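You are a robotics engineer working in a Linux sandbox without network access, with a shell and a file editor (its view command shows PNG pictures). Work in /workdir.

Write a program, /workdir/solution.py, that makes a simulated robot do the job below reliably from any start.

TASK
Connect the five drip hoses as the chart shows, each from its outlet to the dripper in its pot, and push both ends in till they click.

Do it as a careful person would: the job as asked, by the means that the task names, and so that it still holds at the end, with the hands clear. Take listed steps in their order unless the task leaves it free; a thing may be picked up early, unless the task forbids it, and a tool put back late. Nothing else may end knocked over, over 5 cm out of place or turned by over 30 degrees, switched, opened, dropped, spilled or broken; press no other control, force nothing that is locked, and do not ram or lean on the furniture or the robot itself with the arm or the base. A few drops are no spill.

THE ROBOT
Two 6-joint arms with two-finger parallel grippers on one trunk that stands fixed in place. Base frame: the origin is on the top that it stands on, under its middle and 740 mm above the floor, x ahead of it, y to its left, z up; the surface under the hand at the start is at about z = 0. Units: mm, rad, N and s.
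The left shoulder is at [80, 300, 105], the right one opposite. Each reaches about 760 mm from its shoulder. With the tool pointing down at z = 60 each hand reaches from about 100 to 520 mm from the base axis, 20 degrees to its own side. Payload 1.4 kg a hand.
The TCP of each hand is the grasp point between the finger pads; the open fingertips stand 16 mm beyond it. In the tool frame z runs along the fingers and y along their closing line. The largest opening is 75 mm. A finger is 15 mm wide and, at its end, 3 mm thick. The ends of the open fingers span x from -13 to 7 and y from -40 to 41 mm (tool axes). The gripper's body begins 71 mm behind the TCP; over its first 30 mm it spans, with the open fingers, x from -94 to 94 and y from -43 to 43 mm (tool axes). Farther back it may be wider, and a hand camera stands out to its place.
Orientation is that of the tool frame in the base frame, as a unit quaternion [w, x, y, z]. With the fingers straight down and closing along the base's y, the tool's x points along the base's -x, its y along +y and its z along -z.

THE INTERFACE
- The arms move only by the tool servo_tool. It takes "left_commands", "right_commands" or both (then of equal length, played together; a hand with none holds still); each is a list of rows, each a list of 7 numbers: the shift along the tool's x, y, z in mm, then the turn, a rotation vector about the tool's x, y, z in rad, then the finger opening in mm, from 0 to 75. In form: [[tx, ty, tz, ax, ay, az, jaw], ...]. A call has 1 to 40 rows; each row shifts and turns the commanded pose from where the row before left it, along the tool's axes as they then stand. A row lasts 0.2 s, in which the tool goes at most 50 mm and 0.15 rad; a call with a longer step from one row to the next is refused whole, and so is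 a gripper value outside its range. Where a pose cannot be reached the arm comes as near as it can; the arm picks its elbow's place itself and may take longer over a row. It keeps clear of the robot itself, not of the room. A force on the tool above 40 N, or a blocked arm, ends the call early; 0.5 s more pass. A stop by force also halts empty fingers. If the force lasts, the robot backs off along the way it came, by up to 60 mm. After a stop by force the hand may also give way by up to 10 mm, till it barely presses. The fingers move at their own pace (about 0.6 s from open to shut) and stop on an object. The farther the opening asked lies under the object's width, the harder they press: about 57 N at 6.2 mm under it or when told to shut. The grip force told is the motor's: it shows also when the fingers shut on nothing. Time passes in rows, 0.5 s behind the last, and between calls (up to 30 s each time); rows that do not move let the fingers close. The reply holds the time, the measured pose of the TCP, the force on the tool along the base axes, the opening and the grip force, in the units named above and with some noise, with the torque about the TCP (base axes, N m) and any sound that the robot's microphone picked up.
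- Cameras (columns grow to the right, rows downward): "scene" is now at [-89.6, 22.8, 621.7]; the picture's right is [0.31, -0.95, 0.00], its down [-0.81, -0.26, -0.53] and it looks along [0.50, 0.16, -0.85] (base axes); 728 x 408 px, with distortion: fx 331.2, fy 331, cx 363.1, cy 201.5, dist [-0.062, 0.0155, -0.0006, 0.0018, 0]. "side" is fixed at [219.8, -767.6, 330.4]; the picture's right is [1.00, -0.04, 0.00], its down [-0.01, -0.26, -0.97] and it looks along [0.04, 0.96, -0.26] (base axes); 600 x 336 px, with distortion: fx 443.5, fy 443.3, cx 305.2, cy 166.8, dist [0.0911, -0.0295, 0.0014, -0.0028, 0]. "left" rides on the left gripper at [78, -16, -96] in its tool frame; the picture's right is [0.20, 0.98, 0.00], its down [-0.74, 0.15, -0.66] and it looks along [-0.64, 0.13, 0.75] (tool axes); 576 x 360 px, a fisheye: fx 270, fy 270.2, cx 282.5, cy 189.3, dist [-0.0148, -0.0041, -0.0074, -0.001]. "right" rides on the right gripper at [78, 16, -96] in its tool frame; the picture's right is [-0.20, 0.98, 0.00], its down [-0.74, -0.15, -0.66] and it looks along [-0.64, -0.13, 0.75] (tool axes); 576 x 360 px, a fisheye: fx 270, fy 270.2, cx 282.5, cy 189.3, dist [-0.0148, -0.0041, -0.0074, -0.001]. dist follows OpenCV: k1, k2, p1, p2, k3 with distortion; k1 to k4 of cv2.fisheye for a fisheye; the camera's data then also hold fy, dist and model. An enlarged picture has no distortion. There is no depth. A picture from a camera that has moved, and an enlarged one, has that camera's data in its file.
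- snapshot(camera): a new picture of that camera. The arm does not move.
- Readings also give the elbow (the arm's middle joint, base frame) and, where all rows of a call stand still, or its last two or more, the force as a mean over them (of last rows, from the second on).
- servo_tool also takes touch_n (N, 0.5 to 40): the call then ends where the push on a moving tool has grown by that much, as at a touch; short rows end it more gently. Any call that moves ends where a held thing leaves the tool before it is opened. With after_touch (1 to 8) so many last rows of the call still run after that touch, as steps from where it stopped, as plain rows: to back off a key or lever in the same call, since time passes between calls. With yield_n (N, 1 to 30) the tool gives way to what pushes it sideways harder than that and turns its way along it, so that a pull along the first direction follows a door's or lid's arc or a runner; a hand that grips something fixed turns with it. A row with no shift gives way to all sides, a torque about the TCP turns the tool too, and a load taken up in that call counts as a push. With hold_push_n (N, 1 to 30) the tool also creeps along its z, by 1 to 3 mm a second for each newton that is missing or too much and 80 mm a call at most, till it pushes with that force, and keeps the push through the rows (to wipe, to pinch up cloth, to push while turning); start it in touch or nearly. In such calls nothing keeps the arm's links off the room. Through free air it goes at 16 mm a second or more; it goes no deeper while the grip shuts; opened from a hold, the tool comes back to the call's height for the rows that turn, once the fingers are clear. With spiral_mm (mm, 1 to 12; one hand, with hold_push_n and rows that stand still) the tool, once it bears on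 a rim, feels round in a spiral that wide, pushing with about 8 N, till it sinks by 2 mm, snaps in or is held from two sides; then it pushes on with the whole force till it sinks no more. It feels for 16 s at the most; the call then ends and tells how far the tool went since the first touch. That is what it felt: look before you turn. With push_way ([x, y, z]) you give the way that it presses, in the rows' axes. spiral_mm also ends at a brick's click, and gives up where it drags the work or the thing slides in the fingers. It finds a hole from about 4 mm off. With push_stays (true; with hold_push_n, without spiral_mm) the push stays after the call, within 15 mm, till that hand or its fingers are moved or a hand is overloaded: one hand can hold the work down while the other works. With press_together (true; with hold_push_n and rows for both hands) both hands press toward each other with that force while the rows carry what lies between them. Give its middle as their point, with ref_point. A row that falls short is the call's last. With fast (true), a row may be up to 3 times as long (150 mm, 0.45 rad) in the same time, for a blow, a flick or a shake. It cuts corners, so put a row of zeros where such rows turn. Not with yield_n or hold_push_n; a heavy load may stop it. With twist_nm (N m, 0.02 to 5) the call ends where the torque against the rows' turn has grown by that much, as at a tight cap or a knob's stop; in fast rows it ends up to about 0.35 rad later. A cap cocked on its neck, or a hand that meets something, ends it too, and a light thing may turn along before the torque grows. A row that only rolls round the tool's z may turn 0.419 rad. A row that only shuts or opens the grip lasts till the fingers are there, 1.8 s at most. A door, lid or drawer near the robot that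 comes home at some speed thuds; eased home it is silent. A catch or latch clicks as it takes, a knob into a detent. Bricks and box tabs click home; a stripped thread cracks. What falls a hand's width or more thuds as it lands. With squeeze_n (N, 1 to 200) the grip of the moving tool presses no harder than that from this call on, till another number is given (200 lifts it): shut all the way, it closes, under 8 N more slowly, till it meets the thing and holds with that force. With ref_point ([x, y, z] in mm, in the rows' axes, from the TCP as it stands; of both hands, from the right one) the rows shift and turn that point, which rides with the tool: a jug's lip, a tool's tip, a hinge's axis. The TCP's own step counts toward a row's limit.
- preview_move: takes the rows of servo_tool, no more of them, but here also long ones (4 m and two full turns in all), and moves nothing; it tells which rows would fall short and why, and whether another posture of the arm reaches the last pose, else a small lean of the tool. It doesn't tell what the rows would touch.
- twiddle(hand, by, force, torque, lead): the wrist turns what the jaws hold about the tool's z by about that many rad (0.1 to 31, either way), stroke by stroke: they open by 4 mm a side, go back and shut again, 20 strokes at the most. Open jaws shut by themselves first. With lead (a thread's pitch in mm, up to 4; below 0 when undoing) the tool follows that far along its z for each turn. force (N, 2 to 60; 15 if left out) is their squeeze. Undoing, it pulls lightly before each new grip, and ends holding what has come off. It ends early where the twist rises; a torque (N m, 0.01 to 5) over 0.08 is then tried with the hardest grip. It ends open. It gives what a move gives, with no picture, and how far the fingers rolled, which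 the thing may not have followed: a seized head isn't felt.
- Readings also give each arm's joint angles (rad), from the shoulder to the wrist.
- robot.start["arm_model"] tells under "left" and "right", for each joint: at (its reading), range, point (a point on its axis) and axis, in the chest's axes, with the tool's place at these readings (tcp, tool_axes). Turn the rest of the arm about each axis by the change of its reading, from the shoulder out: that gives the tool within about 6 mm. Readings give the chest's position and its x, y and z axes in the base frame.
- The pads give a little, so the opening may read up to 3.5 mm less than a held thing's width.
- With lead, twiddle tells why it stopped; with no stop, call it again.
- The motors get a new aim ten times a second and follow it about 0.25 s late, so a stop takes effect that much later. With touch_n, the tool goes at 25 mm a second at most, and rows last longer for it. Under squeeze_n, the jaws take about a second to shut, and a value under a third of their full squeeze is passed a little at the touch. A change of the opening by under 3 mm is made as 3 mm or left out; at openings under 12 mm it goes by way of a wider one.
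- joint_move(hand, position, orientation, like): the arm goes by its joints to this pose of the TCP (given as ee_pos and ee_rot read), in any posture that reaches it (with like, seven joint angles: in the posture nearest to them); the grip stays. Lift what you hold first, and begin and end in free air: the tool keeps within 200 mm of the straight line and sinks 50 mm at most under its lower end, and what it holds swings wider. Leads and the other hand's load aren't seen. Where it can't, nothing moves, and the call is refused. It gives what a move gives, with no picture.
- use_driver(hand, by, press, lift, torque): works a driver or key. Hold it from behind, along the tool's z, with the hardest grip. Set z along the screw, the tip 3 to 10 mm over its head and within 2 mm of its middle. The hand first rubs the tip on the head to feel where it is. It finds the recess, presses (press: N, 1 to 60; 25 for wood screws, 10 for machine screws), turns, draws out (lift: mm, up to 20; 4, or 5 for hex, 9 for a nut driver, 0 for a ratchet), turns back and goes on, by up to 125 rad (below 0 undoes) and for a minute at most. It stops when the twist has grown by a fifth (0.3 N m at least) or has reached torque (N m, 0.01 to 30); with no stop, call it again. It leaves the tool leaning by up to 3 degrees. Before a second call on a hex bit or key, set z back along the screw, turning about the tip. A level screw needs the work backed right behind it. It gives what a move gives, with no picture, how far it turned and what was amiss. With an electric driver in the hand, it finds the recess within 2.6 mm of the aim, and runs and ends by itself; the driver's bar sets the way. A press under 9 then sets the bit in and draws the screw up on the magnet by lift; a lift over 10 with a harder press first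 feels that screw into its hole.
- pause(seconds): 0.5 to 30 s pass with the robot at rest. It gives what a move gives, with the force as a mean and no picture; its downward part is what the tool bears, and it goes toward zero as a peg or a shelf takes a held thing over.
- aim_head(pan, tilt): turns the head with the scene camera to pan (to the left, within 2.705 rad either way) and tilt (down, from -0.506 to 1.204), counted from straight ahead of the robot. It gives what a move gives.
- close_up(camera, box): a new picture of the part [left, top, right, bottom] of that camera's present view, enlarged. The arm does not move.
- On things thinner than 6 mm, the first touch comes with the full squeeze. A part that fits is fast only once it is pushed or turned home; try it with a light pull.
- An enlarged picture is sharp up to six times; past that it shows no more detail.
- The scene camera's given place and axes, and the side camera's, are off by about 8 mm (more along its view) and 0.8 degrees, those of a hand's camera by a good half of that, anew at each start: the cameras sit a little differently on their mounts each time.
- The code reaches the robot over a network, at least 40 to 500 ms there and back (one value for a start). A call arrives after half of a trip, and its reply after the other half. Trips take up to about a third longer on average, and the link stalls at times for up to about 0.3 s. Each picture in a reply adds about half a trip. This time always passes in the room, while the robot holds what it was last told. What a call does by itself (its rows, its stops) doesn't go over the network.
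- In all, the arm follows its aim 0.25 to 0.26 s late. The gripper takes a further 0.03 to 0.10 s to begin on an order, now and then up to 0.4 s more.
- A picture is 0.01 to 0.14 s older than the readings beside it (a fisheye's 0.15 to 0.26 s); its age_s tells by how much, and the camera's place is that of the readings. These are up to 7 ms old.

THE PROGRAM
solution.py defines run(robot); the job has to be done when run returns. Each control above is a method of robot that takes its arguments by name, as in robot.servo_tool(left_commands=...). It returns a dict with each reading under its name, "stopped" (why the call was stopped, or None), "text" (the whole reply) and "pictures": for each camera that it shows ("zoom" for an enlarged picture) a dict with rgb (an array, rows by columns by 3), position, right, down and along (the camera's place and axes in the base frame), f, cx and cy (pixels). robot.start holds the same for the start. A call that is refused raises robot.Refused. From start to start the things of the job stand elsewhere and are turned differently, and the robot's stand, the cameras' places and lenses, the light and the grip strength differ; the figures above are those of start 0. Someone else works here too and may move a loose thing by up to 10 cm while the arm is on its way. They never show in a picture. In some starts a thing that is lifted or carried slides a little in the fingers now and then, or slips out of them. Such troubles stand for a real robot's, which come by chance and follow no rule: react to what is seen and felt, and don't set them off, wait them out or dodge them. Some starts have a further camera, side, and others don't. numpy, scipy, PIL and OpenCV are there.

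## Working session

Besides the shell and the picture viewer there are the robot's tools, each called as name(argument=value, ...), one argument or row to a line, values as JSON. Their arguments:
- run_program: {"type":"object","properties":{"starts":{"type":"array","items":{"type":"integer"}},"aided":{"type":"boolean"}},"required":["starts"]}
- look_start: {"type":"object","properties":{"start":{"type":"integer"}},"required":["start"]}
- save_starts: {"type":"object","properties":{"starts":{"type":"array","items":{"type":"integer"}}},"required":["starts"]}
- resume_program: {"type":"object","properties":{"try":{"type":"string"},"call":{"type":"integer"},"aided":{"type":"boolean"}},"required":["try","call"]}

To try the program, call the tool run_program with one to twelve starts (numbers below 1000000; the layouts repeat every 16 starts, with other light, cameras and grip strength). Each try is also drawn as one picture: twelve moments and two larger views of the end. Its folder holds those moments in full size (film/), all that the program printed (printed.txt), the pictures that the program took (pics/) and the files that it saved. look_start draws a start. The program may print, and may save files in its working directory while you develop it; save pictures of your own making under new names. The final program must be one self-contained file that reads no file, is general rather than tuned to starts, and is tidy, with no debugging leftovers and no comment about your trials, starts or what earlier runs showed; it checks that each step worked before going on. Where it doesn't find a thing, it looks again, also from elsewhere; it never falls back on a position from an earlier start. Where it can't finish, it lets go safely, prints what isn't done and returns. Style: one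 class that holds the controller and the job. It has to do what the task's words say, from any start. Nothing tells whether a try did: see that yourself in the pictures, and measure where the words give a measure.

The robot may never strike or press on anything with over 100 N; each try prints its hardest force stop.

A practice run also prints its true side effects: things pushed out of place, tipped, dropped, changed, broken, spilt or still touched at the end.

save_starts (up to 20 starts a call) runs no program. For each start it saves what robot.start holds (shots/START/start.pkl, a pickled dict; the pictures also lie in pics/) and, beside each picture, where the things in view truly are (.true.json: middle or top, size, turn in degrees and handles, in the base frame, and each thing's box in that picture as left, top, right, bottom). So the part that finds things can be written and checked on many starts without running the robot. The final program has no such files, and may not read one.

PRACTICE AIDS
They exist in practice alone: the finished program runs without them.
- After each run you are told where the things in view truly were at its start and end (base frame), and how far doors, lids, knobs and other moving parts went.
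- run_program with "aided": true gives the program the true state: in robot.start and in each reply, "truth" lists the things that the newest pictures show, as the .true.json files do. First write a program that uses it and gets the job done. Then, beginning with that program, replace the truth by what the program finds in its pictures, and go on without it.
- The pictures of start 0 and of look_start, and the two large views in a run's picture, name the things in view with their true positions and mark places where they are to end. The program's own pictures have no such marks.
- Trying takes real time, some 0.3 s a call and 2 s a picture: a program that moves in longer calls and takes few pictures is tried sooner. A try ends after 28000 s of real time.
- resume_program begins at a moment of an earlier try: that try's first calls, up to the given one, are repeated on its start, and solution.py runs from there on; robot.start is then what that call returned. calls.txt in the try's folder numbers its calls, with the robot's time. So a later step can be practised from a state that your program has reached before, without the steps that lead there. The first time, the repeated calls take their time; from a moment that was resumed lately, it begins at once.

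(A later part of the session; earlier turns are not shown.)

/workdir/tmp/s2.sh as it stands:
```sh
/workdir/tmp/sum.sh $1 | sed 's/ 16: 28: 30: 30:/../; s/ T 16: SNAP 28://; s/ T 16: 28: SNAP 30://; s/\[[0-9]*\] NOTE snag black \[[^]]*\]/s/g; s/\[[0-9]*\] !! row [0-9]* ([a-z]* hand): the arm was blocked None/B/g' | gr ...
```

run_program(
  starts=[384,394,396,386,385,389,398,399],
)

```text
start 384: the program ran to its end; ended at 946 s after 642 calls; force stops 0; side effects: none; picture: runs/065_start384/film.png
truly, at the start (base frame, mm): green drip hose middle [222.0, 130.0, 3.0]; green hose connector middle [216.0, 356.0, 6.0], turned -179.0 degrees; green hose connector middle [226.0, -96.0, 6.0], turned -172.0 degrees; black drip hose middle [290.0, 157.0, 3.0]; black hose connector middle [266.0, 382.0, 6.0], turned -175.0 degrees; black hose connector middle [313.0, -69.0, 6.0], turned -175.0 degrees; white drip hose middle [122.0, 111.0, 3.0]; white hose connector middle [154.0, 335.0, 6.0], turned 171.0 degrees; white hose connector middle [90.0, -114.0, 6.0], turned 172.0 degrees; brown drip hose middle [288.0, 37.0, 3.0]; brown hose connector middle [268.0, 263.0, 6.0], turned -175.0 degrees; brown hose connector middle [308.0, -188.0, 6.0], turned -175.0 degrees; grey drip hose middle [196.0, 32.0, 3.0]; grey hose connector middle [122.0, 246.0, 6.0], turned -89.0 degrees; grey hose connector middle [262.0, -184.0, 6.0], turned -164.0 degrees; red orchid pot middle [406.0, 342.0, 74.0], turned -89.0 degrees
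truly, at the end (base frame, mm): green drip hose middle [459.0, 77.0, 95.0]; green hose connector middle [381.0, 179.0, 54.0], turned -10.0 degrees; green hose connector middle [455.0, 86.0, 107.0], turned 170.0 degrees; black drip hose middle [441.0, 261.0, 136.0]; black hose connector middle [384.0, 343.0, 107.0], turned -10.0 degrees; black hose connector middle [379.0, 129.0, 53.0], turned -169.0 degrees; white drip hose middle [446.0, -54.0, 140.0]; white hose connector middle [377.0, 80.0, 54.0], turned -10.0 degrees; white hose connector middle [394.0, -174.0, 107.0], turned -169.0 degrees; brown drip hose middle [477.0, 95.0, 146.0]; brown hose connector middle [446.0, 200.0, 107.0], turned -9.0 degrees; brown hose connector middle [375.0, 30.0, 53.0], turned -169.0 degrees; grey drip hose middle [474.0, -36.0, 154.0]; grey hose connector middle [446.0, -50.0, 107.0], turned 56.0 degrees; grey hose connector middle [372.0, -20.0, 53.0], turned -169.0 degrees; red orchid pot middle [404.0, 343.0, 74.0], turned -90.0 degrees
The grey hose: something lies against it.

start 394: the program ran to its end; ended at 927 s after 574 calls; force stops 0; side effects: none; picture: runs/065_start394/film.png
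truly, at the start (base frame, mm): green drip hose middle [225.0, -73.0, 4.0]; green hose connector middle [233.0, 153.0, 6.0], turned 176.0 degrees; green hose connector middle [196.0, -296.0, 6.0], turned 177.0 degrees; black drip hose middle [263.0, 34.0, 3.0]; black hose connector middle [250.0, 260.0, 6.0], turned -177.0 degrees; black hose connector middle [275.0, -192.0, 6.0], turned -177.0 degrees; white drip hose middle [124.0, 115.0, 3.0]; white hose connector middle [149.0, 340.0, 6.0], turned 173.0 degrees; white hose connector middle [98.0, -110.0, 6.0], turned 173.0 degrees; brown drip hose middle [194.0, 53.0, 4.0]; brown hose connector middle [194.0, 280.0, 6.0], turned -179.0 degrees; brown hose connector middle [193.0, -173.0, 6.0], turned -168.0 degrees; grey drip hose middle [199.0, -104.0, 3.0]; grey hose connector middle [143.0, 115.0, 6.0], turned -164.0 degrees; grey hose connector middle [254.0, -324.0, 6.0], turned -165.0 degrees; red orchid pot middle [333.0, 309.0, 74.0], turned -73.0 degrees
truly, at the end (base frame, mm): green drip hose middle [359.0, 10.0, 85.0]; green hose connector middle [322.0, 133.0, 53.0], turned -11.0 degrees; green hose connector middle [397.0, 26.0, 107.0], turned 169.0 degrees; black drip hose middle [377.0, 187.0, 157.0]; black hose connector middle [314.0, 302.0, 107.0], turned -40.0 degrees; black hose connector middle [324.0, 83.0, 53.0], turned -171.0 degrees; white drip hose middle [395.0, -95.0, 145.0]; white hose connector middle [326.0, 33.0, 53.0], turned -10.0 degrees; white hose connector middle [351.0, -229.0, 107.0], turned -170.0 degrees; brown drip hose middle [429.0, 77.0, 115.0]; brown hose connector middle [397.0, 141.0, 107.0], turned -10.0 degrees; brown hose connector middle [327.0, -16.0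, 53.0], turned -170.0 degrees; grey drip hose middle [392.0, -156.0, 123.0]; grey hose connector middle [403.0, -102.0, 107.0], turned -41.0 degrees; grey hose connector middle [329.0, -67.0, 54.0], turned -172.0 degrees; red orchid pot middle [333.0, 308.0, 74.0], turned -73.0 degrees

start 396: the program ran to its end; ended at 1181 s after 739 calls; force stops 0; side effects: none; picture: runs/065_start396/film.png
truly, at the start (base frame, mm): green drip hose middle [231.0, 28.0, 3.0]; green hose connector middle [178.0, 240.0, 6.0], turned -141.0 degrees; green hose connector middle [230.0, -197.0, 6.0], turned 176.0 degrees; black drip hose middle [317.0, 57.0, 3.0]; black hose connector middle [302.0, 283.0, 6.0], turned -177.0 degrees; black hose connector middle [332.0, -169.0, 6.0], turned -177.0 degrees; white drip hose middle [174.0, -31.0, 3.0]; white hose connector middle [174.0, 195.0, 6.0], turned -177.0 degrees; white hose connector middle [176.0, -258.0, 6.0], turned 179.0 degrees; brown drip hose middle [264.0, 96.0, 3.0]; brown hose connector middle [248.0, 322.0, 6.0], turned -178.0 degrees; brown hose connector middle [280.0, -130.0, 6.0], turned -179.0 degrees; grey drip hose middle [171.0, 152.0, 3.0]; grey hose connector middle [203.0, -72.0, 6.0], turned -174.0 degrees; yellow orchid pot middle [478.0, 192.0, 74.0], turned -87.0 degrees; red orchid pot middle [391.0, 324.0, 74.0], turned -110.0 degrees
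truly, at the end (base frame, mm): green drip hose middle [403.0, 57.0, 86.0]; green hose connector middle [372.0, 173.0, 53.0], turned -10.0 degrees; green hose connector middle [445.0, 66.0, 107.0], turned 149.0 degrees; black drip hose middle [400.0, 266.0, 115.0]; black hose connector middle [371.0, 331.0, 107.0], turned -10.0 degrees; black hose connector middle [373.0, 123.0, 53.0], turned -169.0 degrees; white drip hose middle [448.0, -60.0, 109.0]; white hose connector middle [374.0, 73.0, 53.0], turned -35.0 degrees; white hose connector middle [447.0, -170.0, 107.0], turned -170.0 degrees; brown drip hose middle [483.0, 116.0, 124.0]; brown hose connector middle [458.0, 192.0, 108.0], turned -8.0 degrees; brown hose connector middle [375.0, 23.0, 53.0], turned -169.0 degrees; grey drip hose middle [466.0, -67.0, 153.0]; grey hose connector middle [442.0, -49.0, 107.0], turned -30.0 degrees; grey hose connector middle [376.0, -27.0, 53.0], turned -169.0 degrees; red orchid pot middle [391.0, 324.0, 74.0], turned -111.0 degrees
The green hose: its pin did not go into the blue pot.
The white hose: something lies against it.

start 386: the program ran to its end; ended at 1783 s after 1006 calls; force stops 0; side effects: none; picture: runs/065_start386/film.png
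truly, at the start (base frame, mm): green drip hose middle [273.0, -61.0, 3.0]; green hose connector middle [276.0, 165.0, 6.0], turned -173.0 degrees; green hose connector middle [289.0, -287.0, 6.0], turned -174.0 degrees; black drip hose middle [292.0, 36.0, 3.0]; black hose connector middle [256.0, 257.0, 6.0], turned -177.0 degrees; black hose connector middle [328.0, -186.0, 6.0], turned -172.0 degrees; white drip hose middle [229.0, -59.0, 3.0]; white hose connector middle [200.0, 164.0, 6.0], turned -174.0 degrees; white hose connector middle [248.0, -283.0, 6.0], turned -172.0 degrees; brown drip hose middle [232.0, 95.0, 4.0]; brown hose connector middle [252.0, 320.0, 6.0], turned 174.0 degrees; brown hose connector middle [201.0, -128.0, 6.0], turned 177.0 degrees; grey drip hose middle [120.0, 84.0, 3.0]; grey hose connector middle [183.0, 301.0, 6.0], turned 163.0 degrees; grey hose connector middle [57.0, -134.0, 6.0], turned 163.0 degrees; red orchid pot middle [387.0, 339.0, 74.0], turned -90.0 degrees
truly, at the end (base frame, mm): green drip hose middle [437.0, 133.0, 140.0]; green hose connector middle [332.0, 155.0, 54.0], turned 0.0 degrees; green hose connector middle [392.0, 74.0, 107.0], turned 170.0 degrees; black drip hose middle [337.0, 36.0, 62.0]; black hose connector middle [329.0, 105.0, 54.0], turned -9.0 degrees; black hose connector middle [310.0, -104.0, 11.0], turned 97.0 degrees; white drip hose middle [424.0, -48.0, 138.0]; white hose connector middle [326.0, 55.0, 55.0], turned -10.0 degrees; white hose connector middle [396.0, -178.0, 107.0], turned -170.0 degrees; brown drip hose middle [427.0, 89.0, 150.0]; brown hose connector middle [408.0, 209.0, 107.0], turned -9.0 degrees; brown hose connector middle [323.0, 5.0, 55.0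], turned -170.0 degrees; grey drip hose middle [425.0, -39.0, 144.0]; grey hose connector middle [320.0, -45.0, 56.0], turned -9.0 degrees; grey hose connector middle [384.0, -56.0, 107.0], turned -124.0 degrees; red orchid pot middle [387.0, 339.0, 74.0], turned -90.0 degrees
The black hose: it was not taken cleanly.
The black hose: it was not taken cleanly.
The black hose: it is not where it was seen.
The black hose: it is not where it was seen.
The black hose: it is not where it was seen.
The black hose: it is not where it was seen.
The black hose: it is not where it was seen.
^^^^^^^^^^^^^^^^^^^^^^^^^^^^^^^^^^^^^^^
  File "solution.py", line 1912, in say
    if a[0]=='==' and (s.nfail>=getattr(s,'maxfail',7) or s.nstep>26): raise KeyError('dev abort')
                                                                       ^^^^^^^^^^^^^^^^^^^^^^^^^^^
KeyError: 'dev abort'

start 385: the program ran to its end; ended at 836 s after 551 calls; force stops 0; side effects: none; picture: runs/065_start385/film.png
truly, at the start (base frame, mm): green drip hose middle [296.0, -71.0, 3.0]; green hose connector middle [284.0, 155.0, 6.0], turned -178.0 degrees; green hose connector middle [307.0, -297.0, 6.0], turned -178.0 degrees; black drip hose middle [379.0, -10.0, 6.0]; black hose connector middle [405.0, 208.0, 6.0], turned 175.0 degrees; black hose connector middle [369.0, -221.0, 7.0], turned -39.0 degrees; white drip hose middle [263.0, 47.0, 3.0]; white hose connector middle [232.0, 271.0, 6.0], turned -173.0 degrees; white hose connector middle [283.0, -179.0, 6.0], turned 178.0 degrees; brown drip hose middle [343.0, -79.0, 3.0]; brown hose connector middle [323.0, 146.0, 6.0], turned -178.0 degrees; brown hose connector middle [363.0, -305.0, 6.0], turned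 176.0 degrees; grey drip hose middle [199.0, -7.0, 3.0]; grey hose connector middle [140.0, 211.0, 6.0], turned -165.0 degrees; grey hose connector middle [258.0, -226.0, 6.0], turned -165.0 degrees; red orchid pot middle [489.0, 232.0, 74.0], turned -72.0 degrees
truly, at the end (base frame, mm): green drip hose middle [536.0, 40.0, 138.0]; green hose connector middle [432.0, 85.0, 53.0], turned -11.0 degrees; green hose connector middle [493.0, -28.0, 107.0], turned -170.0 degrees; black drip hose middle [512.0, 151.0, 116.0]; black hose connector middle [470.0, 226.0, 107.0], turned -10.0 degrees; black hose connector middle [430.0, 35.0, 53.0], turned -170.0 degrees; white drip hose middle [513.0, -135.0, 142.0]; white hose connector middle [428.0, -15.0, 53.0], turned -11.0 degrees; white hose connector middle [489.0, -279.0, 107.0], turned -171.0 degrees; brown drip hose middle [533.0, 28.0, 124.0]; brown hose connector middle [503.0, 99.0, 107.0], turned -11.0 degrees; brown hose connector middle [427.0, -65.0, 53.0], turned -169.0 degrees; grey drip hose middle [528.0, -108.0, 148.0]; grey hose connector middle [425.0, -115.0, 53.0], turned -11.0 degrees; grey hose connector middle [496.0, -150.0, 107.0], turned -171.0 degrees

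start 389: the program ran to its end; ended at 926 s after 572 calls; force stops 0; side effects: none; picture: runs/065_start389/film.png
truly, at the start (base frame, mm): green drip hose middle [331.0, -76.0, 3.0]; green hose connector middle [293.0, 147.0, 6.0], turned -89.0 degrees; green hose connector middle [369.0, -299.0, 6.0], turned -169.0 degrees; black drip hose middle [343.0, 46.0, 3.0]; black hose connector middle [352.0, 272.0, 6.0], turned 179.0 degrees; black hose connector middle [333.0, -180.0, 6.0], turned -168.0 degrees; white drip hose middle [172.0, -40.0, 3.0]; white hose connector middle [146.0, 185.0, 6.0], turned -174.0 degrees; white hose connector middle [198.0, -265.0, 6.0], turned -174.0 degrees; brown drip hose middle [290.0, 28.0, 3.0]; brown hose connector middle [319.0, 253.0, 6.0], turned 172.0 degrees; brown hose connector middle [261.0, -196.0, 6.0], turned 172.0 degrees; grey drip hose middle [246.0, -145.0, 3.0]; grey hose connector middle [225.0, 80.0, 6.0], turned -175.0 degrees; grey hose connector middle [267.0, -371.0, 6.0], turned -176.0 degrees; purple orchid pot middle [459.0, -275.0, 74.0], turned -100.0 degrees
truly, at the end (base frame, mm): green drip hose middle [537.0, 39.0, 139.0]; green hose connector middle [434.0, 60.0, 53.0], turned -10.0 degrees; green hose connector middle [495.0, -25.0, 107.0], turned -149.0 degrees; black drip hose middle [498.0, 142.0, 139.0]; black hose connector middle [450.0, 221.0, 107.0], turned 35.0 degrees; black hose connector middle [434.0, 10.0, 53.0], turned -169.0 degrees; white drip hose middle [486.0, -183.0, 115.0]; white hose connector middle [434.0, -40.0, 53.0], turned -11.0 degrees; white hose connector middle [439.0, -271.0, 107.0], turned -169.0 degrees; brown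 drip hose middle [521.0, 17.0, 149.0]; brown hose connector middle [501.0, 90.0, 108.0], turned -10.0 degrees; brown hose connector middle [433.0, -90.0, 53.0], turned -170.0 degrees; grey drip hose middle [538.0, -139.0, 135.0]; grey hose connector middle [496.0, -150.0, 107.0], turned 11.0 degrees; grey hose connector middle [433.0, -140.0, 54.0], turned -170.0 degrees; purple orchid pot middle [459.0, -275.0, 74.0], turned -100.0 degrees

start 398: the program ran to its end; ended at 742 s after 471 calls; force stops 0; side effects: none; picture: runs/065_start398/film.png
truly, at the start (base frame, mm): green drip hose middle [244.0, 72.0, 5.0]; green hose connector middle [231.0, 294.0, 6.0], turned -173.0 degrees; green hose connector middle [270.0, -149.0, 6.0], turned -175.0 degrees; black drip hose middle [371.0, -48.0, 3.0]; black hose connector middle [334.0, 176.0, 6.0], turned -171.0 degrees; black hose connector middle [409.0, -271.0, 6.0], turned -171.0 degrees; white drip hose middle [253.0, -54.0, 3.0]; white hose connector middle [258.0, 171.0, 6.0], turned -175.0 degrees; white hose connector middle [249.0, -279.0, 6.0], turned -178.0 degrees; brown drip hose middle [310.0, 78.0, 3.0]; brown hose connector middle [288.0, 303.0, 6.0], turned -175.0 degrees; brown hose connector middle [331.0, -148.0, 6.0], turned -175.0 degrees; grey drip hose middle [225.0, 16.0, 3.0]; grey hose connector middle [221.0, 243.0, 6.0], turned -179.0 degrees; grey hose connector middle [230.0, -210.0, 6.0], turned -179.0 degrees; red orchid pot middle [453.0, 278.0, 74.0], turned -101.0 degrees
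truly, at the end (base frame, mm): green drip hose middle [534.0, 93.0, 130.0]; green hose connector middle [429.0, 125.0, 53.0], turned -9.0 degrees; green hose connector middle [491.0, 21.0, 107.0], turned -160.0 degrees; black drip hose middle [435.0, 134.0, 84.0]; black hose connector middle [433.0, 281.0, 107.0], turned 170.0 degrees; black hose connector middle [429.0, 74.0, 53.0], turned -170.0 degrees; white drip hose middle [517.0, -96.0, 146.0]; white hose connector middle [429.0, 24.0, 53.0], turned -11.0 degrees; white hose connector middle [498.0, -236.0, 107.0], turned -170.0 degrees; brown drip hose middle [522.0, 70.0, 147.0]; brown hose connector middle [487.0, 139.0, 107.0], turned -11.0 degrees; brown hose connector middle [429.0, -25.0, 53.0], turned -169.0 degrees; grey drip hose middle [529.0, -128.0, 87.0]; grey hose connector middle [429.0, -76.0, 53.0], turned -11.0 degrees; grey hose connector middle [505.0, -97.0, 107.0], turned -169.0 degrees; red orchid pot middle [453.0, 278.0, 74.0], turned -101.0 degrees

start 399: the program ran to its end; ended at 1082 s after 613 calls; force stops 0; side effects: none; picture: runs/065_start399/film.png
truly, at the start (base frame, mm): green drip hose middle [311.0, 114.0, 3.0]; green hose connector middle [338.0, 339.0, 6.0], turned 173.0 degrees; green hose connector middle [285.0, -111.0, 6.0], turned 173.0 degrees; black drip hose middle [360.0, 6.0, 3.0]; black hose connector middle [346.0, 233.0, 6.0], turned -177.0 degrees; black hose connector middle [375.0, -220.0, 6.0], turned -180.0 degrees; white drip hose middle [168.0, 33.0, 3.0]; white hose connector middle [208.0, 257.0, 6.0], turned 169.0 degrees; white hose connector middle [128.0, -190.0, 6.0], turned 169.0 degrees; brown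 drip hose middle [374.0, 63.0, 3.0]; brown hose connector middle [388.0, 289.0, 6.0], turned 178.0 degrees; brown hose connector middle [363.0, -163.0, 6.0], turned -101.0 degrees; grey drip hose middle [268.0, 100.0, 3.0]; grey hose connector middle [286.0, 326.0, 6.0], turned 175.0 degrees; grey hose connector middle [249.0, -125.0, 6.0], turned 175.0 degrees; purple orchid pot middle [460.0, -236.0, 74.0], turned -103.0 degrees
truly, at the end (base frame, mm): green drip hose middle [513.0, 38.0, 110.0]; green hose connector middle [418.0, 135.0, 53.0], turned -10.0 degrees; green hose connector middle [497.0, 31.0, 107.0], turned 169.0 degrees; black drip hose middle [503.0, 154.0, 162.0]; black hose connector middle [498.0, 285.0, 107.0], turned -55.0 degrees; black hose connector middle [417.0, 85.0, 53.0], turned -169.0 degrees; white drip hose middle [488.0, -90.0, 105.0]; white hose connector middle [417.0, 35.0, 53.0], turned 56.0 degrees; white hose connector middle [440.0, -231.0, 107.0], turned -168.0 degrees; brown drip hose middle [514.0, 55.0, 158.0]; brown hose connector middle [416.0, -15.0, 53.0], turned -10.0 degrees; brown hose connector middle [498.0, 167.0, 107.0], turned 125.0 degrees; grey drip hose middle [491.0, -125.0, 116.0]; grey hose connector middle [415.0, -65.0, 53.0], turned -10.0 degrees; grey hose connector middle [494.0, -99.0, 107.0], turned -169.0 degrees
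The white hose: something lies against it.
The brown hose: something lies against it.
```

```bash
cd /workdir; tmp/s2.sh 065 | cut -c1-260 | head -120
```

```text
## 065_start384
[62] green L o1 [209 358] -10 | w-3.7 T.. 32: SNAP 33:
[105] green L MOVE [213 -90] 12 [140 -20] -163 |
[169] black L MOVE [286 59] 5 [205 159] -63 |
[194] black R MOVE [281 53] 12 [140 -95] -104 |
[331] black L MOVE [254 352] 12 [200 354] 104 |
[355] black L red [189 352] -10 | w-3.4 T.. 32: SNAP 33:
[397] grey L MOVE [153 129] 5 [175 9] 106 |
[419] grey L o5 [131 129] -10 | [421] FAIL The grey hose something lies against it
[428] grey R MOVE [ 251 -213] 12 [ 305 -230] -64 |
[451] white L MOVE [122 159] 5 [235 39] 105 |
[514] white R purple [ 73 -114] 10 | w-0.1 w-4.8
end 641 945 ring 0.24
## 065_start385
s
[62] brown R o4 [ 352 -300] 10 | w-4. s
[104] brown L yellow [311 137] -10 | w-3.2 s
[140] black R MOVE [341 -60] 5 [235 -35] -29 |
[186] black R MOVE [ 363 -144] 12 [ 350 -215] -71 |
[246] black L red [373 171] -10 | w-3.2 T.. 32: SNAP 33:
[325] green R blue [ 309 -238] 10 | w0.6 w-4.6 T.. 32: 33: B 34: [366] !! row 11 (right hand): the arm was blocked snap 35:
[448] grey L MOVE [146 145] 5 [205 39] 114 |
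end 550 834 ring 0.30
## 065_start386
s
[60] green L MOVE [268 99] 5 [130 9] 44 | s
[86] black R MOVE [ 313 -116] 5 [ 235 -185] 59 | [112] !! row 1 (right hand): the held thing left the tool None [114] !! row 2 (right hand): the held thing left the tool None [114] FAIL The black hose it was not taken cleanly s
[127] black R MOVE [ 316 -143] 5 [ 250 -215] 60 | [152] !! row 2 (right hand): the held thing left the tool None [153] !! row 2 (right hand): the held thing left the tool None [155] !! row 2 (right hand): the held thing left the tool None [155] FAIL The black 
[168] black L MOVE [257 135] 5 [220 219] -75 | [192] !! row 2 (left hand): the held thing left the tool None [208] !! short right hand out of reach, approached as far as the arm can: row 1 (row 1: the arm can't take that pose [208] NOTE resync [0. 0. 0. 0. 0. 
[236] black L MOVE [275 310] 12 [215 324] 90 | [238] FAIL The black hose it is not where it was seen s s
[266] black L MOVE [275 310] 12 [290 249] 47 | s s
[310] black L o2 [284 259] -10 | w-3.4 T.. 32: 33: 34: 35: 35: 35: 35: SNAP 35:
[362] green L MOVE [226 75] 12 [260 174] 69 |
[385] green L o1 [253 178] 0 | w-2.9 T.. 32: SNAP 33:
[430] green R MOVE [ 272 -173] 12 [140 -50] -156 |
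[489] brown R o4 [ 198 -125] 10 | w-4.7 T.. 32: SNAP 33:
[538] brown L yellow [249 316] -10 | w-3.9 T.. 32: SNAP 33:
[579] black L MOVE [ 308 -102] 12 [ 155 -110] -151 | [581] FAIL The black hose it is not where it was seen
[588] white L o3 [197 164] -10 | w-3.3 T.. 32: 33: SNAP 34:
[629] white R MOVE [ 248 -267] 12 [ 200 -215] -92 |
[654] white R purple [ 187 -215] 10 | w-3.4 T.. 32: SNAP 33:
[698] grey L MOVE [109 49] 5 [160 159] -109 | [711] !! row 3 (left hand): the held thing left the tool None
[745] grey L MOVE [215 319] 5 [235 189] 110 |
[791] black R MOVE [ 306 -103] 12 [ 155 -110] -151 | [793] FAIL The black hose it is not where it was seen
[821] black L MOVE [ 307 -103] 12 [ 155 -110] -151 | [823] FAIL The black hose it is not where it was seen
[851] grey L MOVE [214 232] 12 [260 324] 64 |
[873] grey L MOVE [120 -2] 5 [175 114] -127 |
[917] grey L o5 [248 324] -10 | w-3.3 T.. 32: 33: 34: SNAP 35:
[997] black L MOVE [ 308 -102] 12 [ 155 -110] -151 | [999] FAIL The black hose it is not where it was seen
[1006] black L MOVE [ 308 -102] 12 [ 155 -110] -151 | [1006] Traceback (most recent call last):
  File "solution.py", line 1930, in run
  File "solution.py", line 1858, in run
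  File "solution.py", line 1832, in attempt
  File "solution.py", line 1850, in connect_all
  File "solution.py", line 1912, in say
KeyError: 'dev abort' 
end 1006 1783 ring 
## 065_start389
[100] white R purple [ 194 -271] 10 | w-3.8 T.. 32: 33: SNAP 34:
[141] grey L MOVE [226 77] 12 [215 39] 143 |
[164] grey R o5 [ 265 -379] 10 | w-4.2 T 16: 28: 30: SNAP 30:
[235] black R MOVE [335 -60] 5 [145 -50] -28 | [245] !! row 3 (right hand): the held thing left the tool None
[260] green L MOVE [303 64] 5 [190 -20] 52 |
[286] green L o1 [247 53] -10 | w-3.1 T 16: 28: 30: SNAP 30:
[324] green R blue [ 364 -294] 30 | B w-4.
[360] black R MOVE [ 258 -103] 12 [ 200 -215] -107 |
[387] black L MOVE [279 140] 5 [145 159] 6 |
[527] black L red [194 184] -10 | w-3.4 T.. SNAP 32: 
end 571 922 ring 0.29
## 065_start394
[62] brown R o4 [ 196 -172] 10 | w-4.4 T.. SNAP 32:
[106] brown L yellow [197 281] -10 | w-3.3 T.. 32: SNAP 33:
[147] green L o1 [235 153] -10 | w-3.7 T 16: 28: 30: SNAP 30:
[184] green R MOVE [ 238 -155] 5 [130 -35] -73 |
[207] green R MOVE [154 -99] 12 [140 -80] -154 |
[394] black L red [253 253] -40 | w-3.8 T.. 32: SNAP 33:
[446] white L MOVE [133 169] 5 [235 54] 105 |
[471] white L o3 [175 217] -10 | w0.3 w-3.2 T 16: 28: 30: SNAP 30:
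end 573 924 ring 0.22
## 065_start396
[135] green L o1 [185 240] -10 | w-3.4 T.. 32: SNAP 33:
[175] green L MOVE [ 259 -128] 12 [110 84] -161 |
[199] green L blue [109 91] -10 | w0. w-0.4 w-0.4 w-0.4 w-0.5 w-0.5 w-0.4 w0.1 [308] FAIL The green hose its pin did not go into the blue pot
[323] green L blue [103 98] -30 | w-4.6 T.. 32: 33: 34: 35: 35: 35: 35: SNAP 35:
[376] black L MOVE [308 284] 12 [245 234] 103 |
[433] black L MOVE [235 240] 12 [110 159] 172 |
[456] black L red [110 167] -10 | w-3.5 T.. 32: SNAP 33:
[497] white L o3 [181 196] -10 | [499] FAIL The white hose something lies against it
[542] white L MOVE [262 87] 12 [ 170 -125] 171 |
[599] grey R MOVE [210 -71] 12 [260 -65] -52 |
[643] grey R o5 [256 -68] 10 | w-3. T.. 32: 33: 34: 35: 35: 35: 35: SNAP 35:
[690] grey L orange [188 289] -30 | w-3.6 T.. SNAP 32: 
end 738 1178 ring 0.33
## 065_start398
[171] brown L yellow [280 298] -10 | w-4.8 T.. SNAP 32:
[288] grey L o5 [213 244] -10 | w-3.2 T.. SNAP 32:
[405] black L MOVE [343 157] 12 [155 144] 165 |
end 470 739 ring 0.36
## 065_start399
[107] green R MOVE [ 287 -111] 12 [200 -50] -141 |
[207] white R o3 [263 65] 10 | [209] FAIL The white hose something lies against it
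[217] white L MOVE [263 65] 12 [ 185 -110] 155 |
[242] white R o3 [ 186 -105] 10 | w-3.4 T.. 32: 33: SNAP 34:
[321] grey R MOVE [ 250 -108] 12 [ 140 -110] -171 |
[344] grey R orange [ 141 -116] 10 | B w-3.1
[380] brown R MOVE [ 365 -167] 12 [ 305 -170] -78 |
[402] brown R o4 [ 301 -171] 10 | [404] FAIL The brown hose something lies against it
[411] brown R MOVE [ 301 -171] 12 [215 -80] -140 |
[470] brown R MOVE [214 -84] 12 [140 -65] -148 |
end 612 1076 ring 0.35
```

```bash
cd /workdir; grep -n -E '==|FAIL|NOTE|seen|shut|lifting|drawn|set down|^\[[0-9]+\] black|digits' runs/065_start386/log.txt | cut -c1-200 | head -150
```

```text
4:[58 106] digits [ 0. -0.  0.]
5:[60 106] NOTE snag black [311.3 -60.6   6. ]
11:[60 106] == green left MOVE [268.6  99.3   6. ] 5.0 [130.    9.5   6. ] 44
12:[62 117] seen [ -0. -50.   0.] 0.0 0.86 clutter 0.0
13:[64 119] seen [-0.  0.  0.] 0.0 1.00 clutter 0.0
15:[72 128] shut 7.2 off [-2.5  0.6 -4.9] w 3.0 F [-0.6, 0.0, 0.2]
16:[84 148] digits [ 0. -0.  0.]
17:[86 148] NOTE snag black [311.3 -60.6   6. ]
23:[86 148] == black right MOVE [ 313.6 -116.3    6. ] 5.0 [ 235.  -185.5    6. ] 59
26:[94 163] lifting 6 off [-4.2 -0.4  4.1] w 18.4 F [-0.6, 1.0, -16.1]
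27:[95 164] lifting 8 off [-3.8 -0.   4.4] w 18.4 F [-2.6, 2.0, -17.0]
28:[96 165] lifting 10 off [-4.2 -1.2  4.7] w 18.4 F [-2.8, 3.1, -17.7]
29:[97 166] lifting 12 off [-3.3 -0.3  5.2] w 18.4 F [-2.0, 2.4, -18.5]
30:[98 167] lifting 14 off [-3.8 -1.9  7.2] w 18.4 F [-1.6, 3.4, -18.8]
31:[99 168] lifting 16 off [-2.6 -2.5  9.1] w 18.4 F [-3.3, 4.9, -19.2]
32:[100 169] lifting 18 off [-0.  -5.3 12.7] w 18.4 F [-1.2, 2.4, -19.4]
33:[101 169] lifting 20 off [ 3.  -8.9 18.9] w 18.4 F [-0.4, 1.1, -18.7]
34:[104 175] seen [5.  4.2 0. ] 0.0 1.00 clutter 0.0
37:[113 184] shut 58.6 off [-0.6 -1.7 -4.8] w 1.4 F [-0.2, -0.1, 1.3]
39:[114 186] set down off [ -5.5 -12.2   3.1] w 18.4 F [0.4, -0.7, -2.2]
40:[114 186] FAIL The black hose it was not taken cleanly
41:[125 205] digits [ -1.3 -11.1   0. ]
42:[127 205] NOTE snag black [ 310.6 -110.4    6. ]
48:[127 205] == black right MOVE [ 316.  -143.2    6. ] 5.0 [ 250.  -215.5    6. ] 60
51:[136 222] lifting 6 off [-3.7 -0.7  3.6] w 18.4 F [-2.2, 6.7, -15.7]
52:[137 223] lifting 8 off [-3.3 -0.5  4.8] w 18.4 F [2.5, -2.6, -15.0]
53:[138 224] lifting 10 off [-3.8 -0.9  5.3] w 18.4 F [-2.3, 5.3, -18.7]
54:[139 225] lifting 12 off [-3.9 -0.9  7.4] w 18.4 F [-3.5, 5.6, -19.5]
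55:[140 226] lifting 14 off [-3.6 -1.2  8.1] w 18.4 F [-1.4, 2.7, -18.2]
56:[141 227] lifting 16 off [-2.5 -2.5  9.7] w 18.4 F [-1.9, 2.7, -19.3]
57:[142 227] lifting 18 off [ 1.1 -6.1 13.5] w 18.4 F [-0.2, 1.0, -17.7]
58:[143 228] lifting 20 off [ 3.5 -9.  18.6] w 18.4 F [3.9, -2.8, -16.4]
59:[146 233] seen [ 5.  -2.7  0. ] 0.0 1.00 clutter 0.0
63:[154 243] shut 57.7 off [-0.7 -1.9 -5.7] w 1.2 F [1.9, 0.4, 0.3]
65:[155 244] set down off [ -4.1 -11.8   2.4] w 18.4 F [1.3, 0.1, -1.7]
66:[155 244] FAIL The black hose it was not taken cleanly
67:[166 265] digits [ -1.6 -10.8   0. ]
68:[168 265] NOTE snag black [ 310.  -120.5    6. ]
74:[168 265] == black left MOVE [257.  135.8   6. ] 5.0 [220.  219.5   6. ] -75
77:[176 303] lifting 6 off [-3.3  1.6  4.7] w 18.4 F [-1.6, -1.4, -14.3]
78:[177 304] lifting 8 off [-2.9  1.6  6.2] w 18.4 F [2.2, 4.0, -13.1]
79:[178 305] lifting 10 off [-2.2  1.4  6.7] w 18.4 F [0.8, 1.9, -15.3]
80:[179 306] lifting 12 off [-1.4  2.2  9.5] w 18.4 F [-1.3, -0.7, -15.3]
81:[180 307] lifting 14 off [-1.6  3.  11.5] w 18.4 F [1.3, 1.0, -13.7]
82:[181 308] lifting 16 off [-0.1  2.8 12.9] w 18.4 F [3.1, 3.7, -15.7]
83:[182 308] lifting 18 off [ 2.5  3.1 16. ] w 18.4 F [0.8, 1.2, -15.6]
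84:[185 313] seen [ 4.6 -4.5  0. ] 0.0 0.99 clutter 0.0
87:[193 322] shut 10.3 off [-2.2  0.8 -6.9] w 3.0 F [0.5, -0.2, 0.1]
88:[199 331] drawn off [-5.1 -0.2  2.8] w 18.4 F [0.5, 0.7, -6.9]
89:[201 334] set down off [ 2.6 -0.6  2.9] w 18.4 F [2.1, 2.6, -3.8]
91:[208 345] NOTE resync [0. 0. 0. 0. 0. 0.] 0.0
92:[213 353] digits [ 1.4 -2.3  0. ]
93:[215 353] NOTE snag black [302.  -90.2   6. ]
99:[216 353] digits [ 1.4 -2.3  0. ]
100:[236 410] NOTE snag black [302.  -90.2   6. ]
106:[236 410] == black left MOVE [275.  310.5   6. ] 12.0 [215.  324.5   6. ] 90
107:[238 419] FAIL The black hose it is not where it was seen
108:[243 426] digits [ 1.4 -2.3  0. ]
109:[245 426] NOTE snag black [301.9 -90.8   6. ]
115:[246 426] digits [ 1.4 -2.3  0. ]
116:[266 482] NOTE snag black [301.9 -91.5   6. ]
122:[266 482] == black left MOVE [275.  310.2   6. ] 12.0 [290.  249.5   6. ] 47
123:[268 492] seen [ 0. -6.  0.] -6.2 0.61 clutter 46.0
125:[275 500] shut 58.2 off [-3.3 -0.1 -7.3] w 11.3 F [-0.3, 0.3, 0.0]
126:[287 517] digits [ 1.4 -2.3  0. ]
127:[289 517] NOTE snag black [302.  -90.2   6. ]
133:[290 517] digits [ 1.4 -2.3  0. ]
134:[310 574] NOTE snag black [ 304.2 -100.9    6. ]
140:[310 574] == black left PLUG outlet 2 [284.7 259.5   6. ] -10
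141:[312 588] seen [ 2.  -3.5  0. ] -2.1 0.85 clutter 0.0
143:[319 596] shut 58.2 off [-0.7  1.6 -5.1] w 11.3 F [-1.2, 1.5, -0.3]
168:[360 670] digits [ 1.4 -2.2  0. ]
174:[362 670] == green left MOVE [226.   75.2   6. ] 12.0 [260.  174.5   6. ] 69
175:[364 681] seen [1.2 0.4 0. ] -0.9 1.13 clutter 165.0
177:[371 688] shut 57.6 off [-1.7  2.1 -7.3] w 11.0 F [-0.6, 1.4, -0.1]
178:[383 709] digits [ 1.4 -2.2  0. ]
184:[385 709] == green left PLUG outlet 1 [253.  178.5   6. ] 0
185:[387 718] seen [1.6 2.3 0. ] 0.6 1.08 clutter 0.0
187:[394 726] shut 58.3 off [-1.2  1.5 -4.7] w 11.0 F [0.1, 1.2, 1.5]
206:[428 781] digits [ 1.5 -2.3  0. ]
212:[430 781] == green right MOVE [ 272.  -173.5    6. ] 12.0 [140.  -50.5   6. ] -156
213:[432 789] seen [ 4.3 -4.7  0. ] -0.4 1.10 clutter 0.0
215:[439 797] shut 57.4 off [-3.1 -2.4 -8.6] w 11.0 F [-1.0, -0.8, 0.1]
216:[451 816] digits [ 1.5 -2.3  0. ]
222:[454 816] == green left PLUG the blue pot [151.  -50.2   6. ] -10
223:[456 825] seen [-1.6 -1.7  0. ] -1.2 1.10 clutter 0.0
225:[462 832] shut 58.2 off [-0.2  0.7 -1.3] w 11.0 F [-0.8, 1.4, 1.7]
238:[487 874] digits [ 1.5 -2.4  0. ]
244:[489 874] == brown right PLUG outlet 4 [ 198.7 -125.8    6. ] 10
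245:[491 883] seen [ 2.  -2.7  0. ] -0.4 1.02 clutter 0.0
247:[498 890] shut 58.4 off [-0.5 -0.8 -4.9] w 11.0 F [-0.5, 1.2, 1.9]
266:[535 948] digits [ 1.1 -2.5  0. ]
272:[538 948] == brown left PLUG the yellow pot [249.  316.6   6. ] -10
273:[540 956] seen [1.7 3.7 0. ] 0.4 1.01 clutter 0.0
275:[547 965] shut 58.3 off [-2.9  2.6 -4.7] w 11.3 F [-0.9, 1.0, 0.4]
292:[577 1018] digits [ 1.7 -2.3  0. ]
298:[579 1018] == black left MOVE [ 308.  -102.5    6. ] 12.0 [ 155.  -110.5    6. ] -151
299:[581 1027] FAIL The black hose it is not where it was seen
300:[586 1036] digits [ 1.7 -2.3  0. ]
306:[588 1036] == white left PLUG outlet 3 [197.6 164.2   6. ] -10
307:[590 1044] seen [0.4 2.  0. ] 0.7 1.07 clutter 0.0
309:[597 1052] shut 58.3 off [-0.6  2.1 -3.6] w 11.0 F [-2.4, 0.8, 2.5]
327:[627 1106] digits [ 2.  -2.4  0. ]
333:[629 1106] == white right MOVE [ 248.  -267.3    6. ] 12.0 [ 200.  -215.5    6. ] -92
334:[631 1113] seen [ 2.7 -5.5  0. ] 0.2 1.02 clutter 0.0
336:[639 1122] shut 57.7 off [-5.3 -2.2 -8.4] w 11.0 F [0.5, -0.6, 1.9]
337:[651 1141] digits [ 2.  -2.4  0. ]
343:[654 1141] == white right PLUG the purple pot [ 187.  -215.5    6. ] 10
344:[656 1149] seen [ 2.  -4.4  0. ] 0.9 1.05 clutter 0.0
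346:[663 1157] shut 57.6 off [-2.8 -3.9 -4.5] w 11.0 F [-1.0, -1.3, 0.7]
363:[696 1210] digits [ 2.  -2.5  0. ]
369:[698 1210] == grey left MOVE [109.3  49.7   6. ] 5.0 [160.  159.5   6. ] -109
370:[700 1218] seen [-0.  0.  0.] 0.0 0.99 clutter 0.0
373:[712 1232] shut 10.8 off [ 0.4 -0.1 -2.9] w 3.0 F [0.6, 0.7, -0.2]
374:[724 1250] digits [ 2.  -2.5  0. ]
380:[727 1250] digits [ 2.  -2.5  0. ]
386:[745 1297] == grey left MOVE [215.8 319.5   6. ] 5.0 [235.  189.5   6. ] 110
387:[747 1304] seen [0.8 6.  0. ] 0.0 0.96 clutter 0.0
389:[756 1315] shut 9.1 off [-5.1  1.9 -7.6] w 3.0 F [-0.1, 0.1, 2.2]
390:[769 1333] digits False
396:[773 1333] digits False
402:[791 1381] == black right MOVE [ 306.4 -103.6    6. ] 12.0 [ 155.  -110.5    6. ] -151
403:[793 1391] FAIL The black hose it is not where it was seen
404:[799 1401] digits False
410:[803 1401] digits False
416:[821 1448] == black left MOVE [ 307. -103.    6.] 12.0 [ 155.  -110.5    6. ] -151
417:[823 1457] FAIL The black hose it is not where it was seen
418:[829 1466] digits False
424:[833 1466] digits False
430:[851 1514] == grey left MOVE [214.  232.3   6. ] 12.0 [260.  324.5   6. ] 64
431:[853 1522] seen [2.  2.5 0. ] -0.9 0.90 clutter 0.0
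433:[859 1529] shut 58.2 off [-3.5  3.5 -7.6] w 11.0 F [-1.2, -0.7, 4.6]
434:[871 1550] digits [ 2.  -2.5  0. ]
440:[873 1550] == grey left MOVE [120.7  -2.4   6. ] 5.0 [175.  114.5   6. ] -127
441:[875 1557] seen [ 0.2 -0.6  0. ] 0.0 1.00 clutter 0.0
443:[882 1565] shut 8.8 off [-0.1 -1.4 -5. ] w 3.2 F [-0.5, 2.5, 3.0]
444:[895 1584] digits False
450:[899 1584] digits False
456:[917 1631] == grey left PLUG outlet 5 [248.6 324.1   6. ] -10
457:[919 1640] seen [0.3 0.1 0. ] -0.9 0.89 clutter 0.0
459:[927 1649] shut 57.9 off [-2.8  1.9 -4.1] w 11.3 F [-0.6, 0.4, 0.9]
478:[961 1710] digits [ 2.2 -2.7  0. ]
484:[964 1710] == grey right PLUG the orange pot [129.7  64.5   6. ] 10
485:[966 1718] seen [-0.2  1.5  0. ] 0.4 0.83 clutter 0.0
487:[972 1725] shut 57.9 off [-1.9 -1.5 -3.8] w 11.3 F [-1.0, -0.6, 2.1]
500:[995 1766] digits [ 2.2 -2.7  0. ]
506:[997 1766] == black left MOVE [ 308.3 -102.5    6. ] 12.0 [ 155.  -110.5    6. ] -151
507:[999 1773] FAIL The black hose it is not where it was seen
508:[1004 1783] digits [ 2.2 -2.7  0. ]
514:[1006 1783] == black left MOVE [ 308.  -102.8    6. ] 12.0 [ 155.  -110.5    6. ] -151
```

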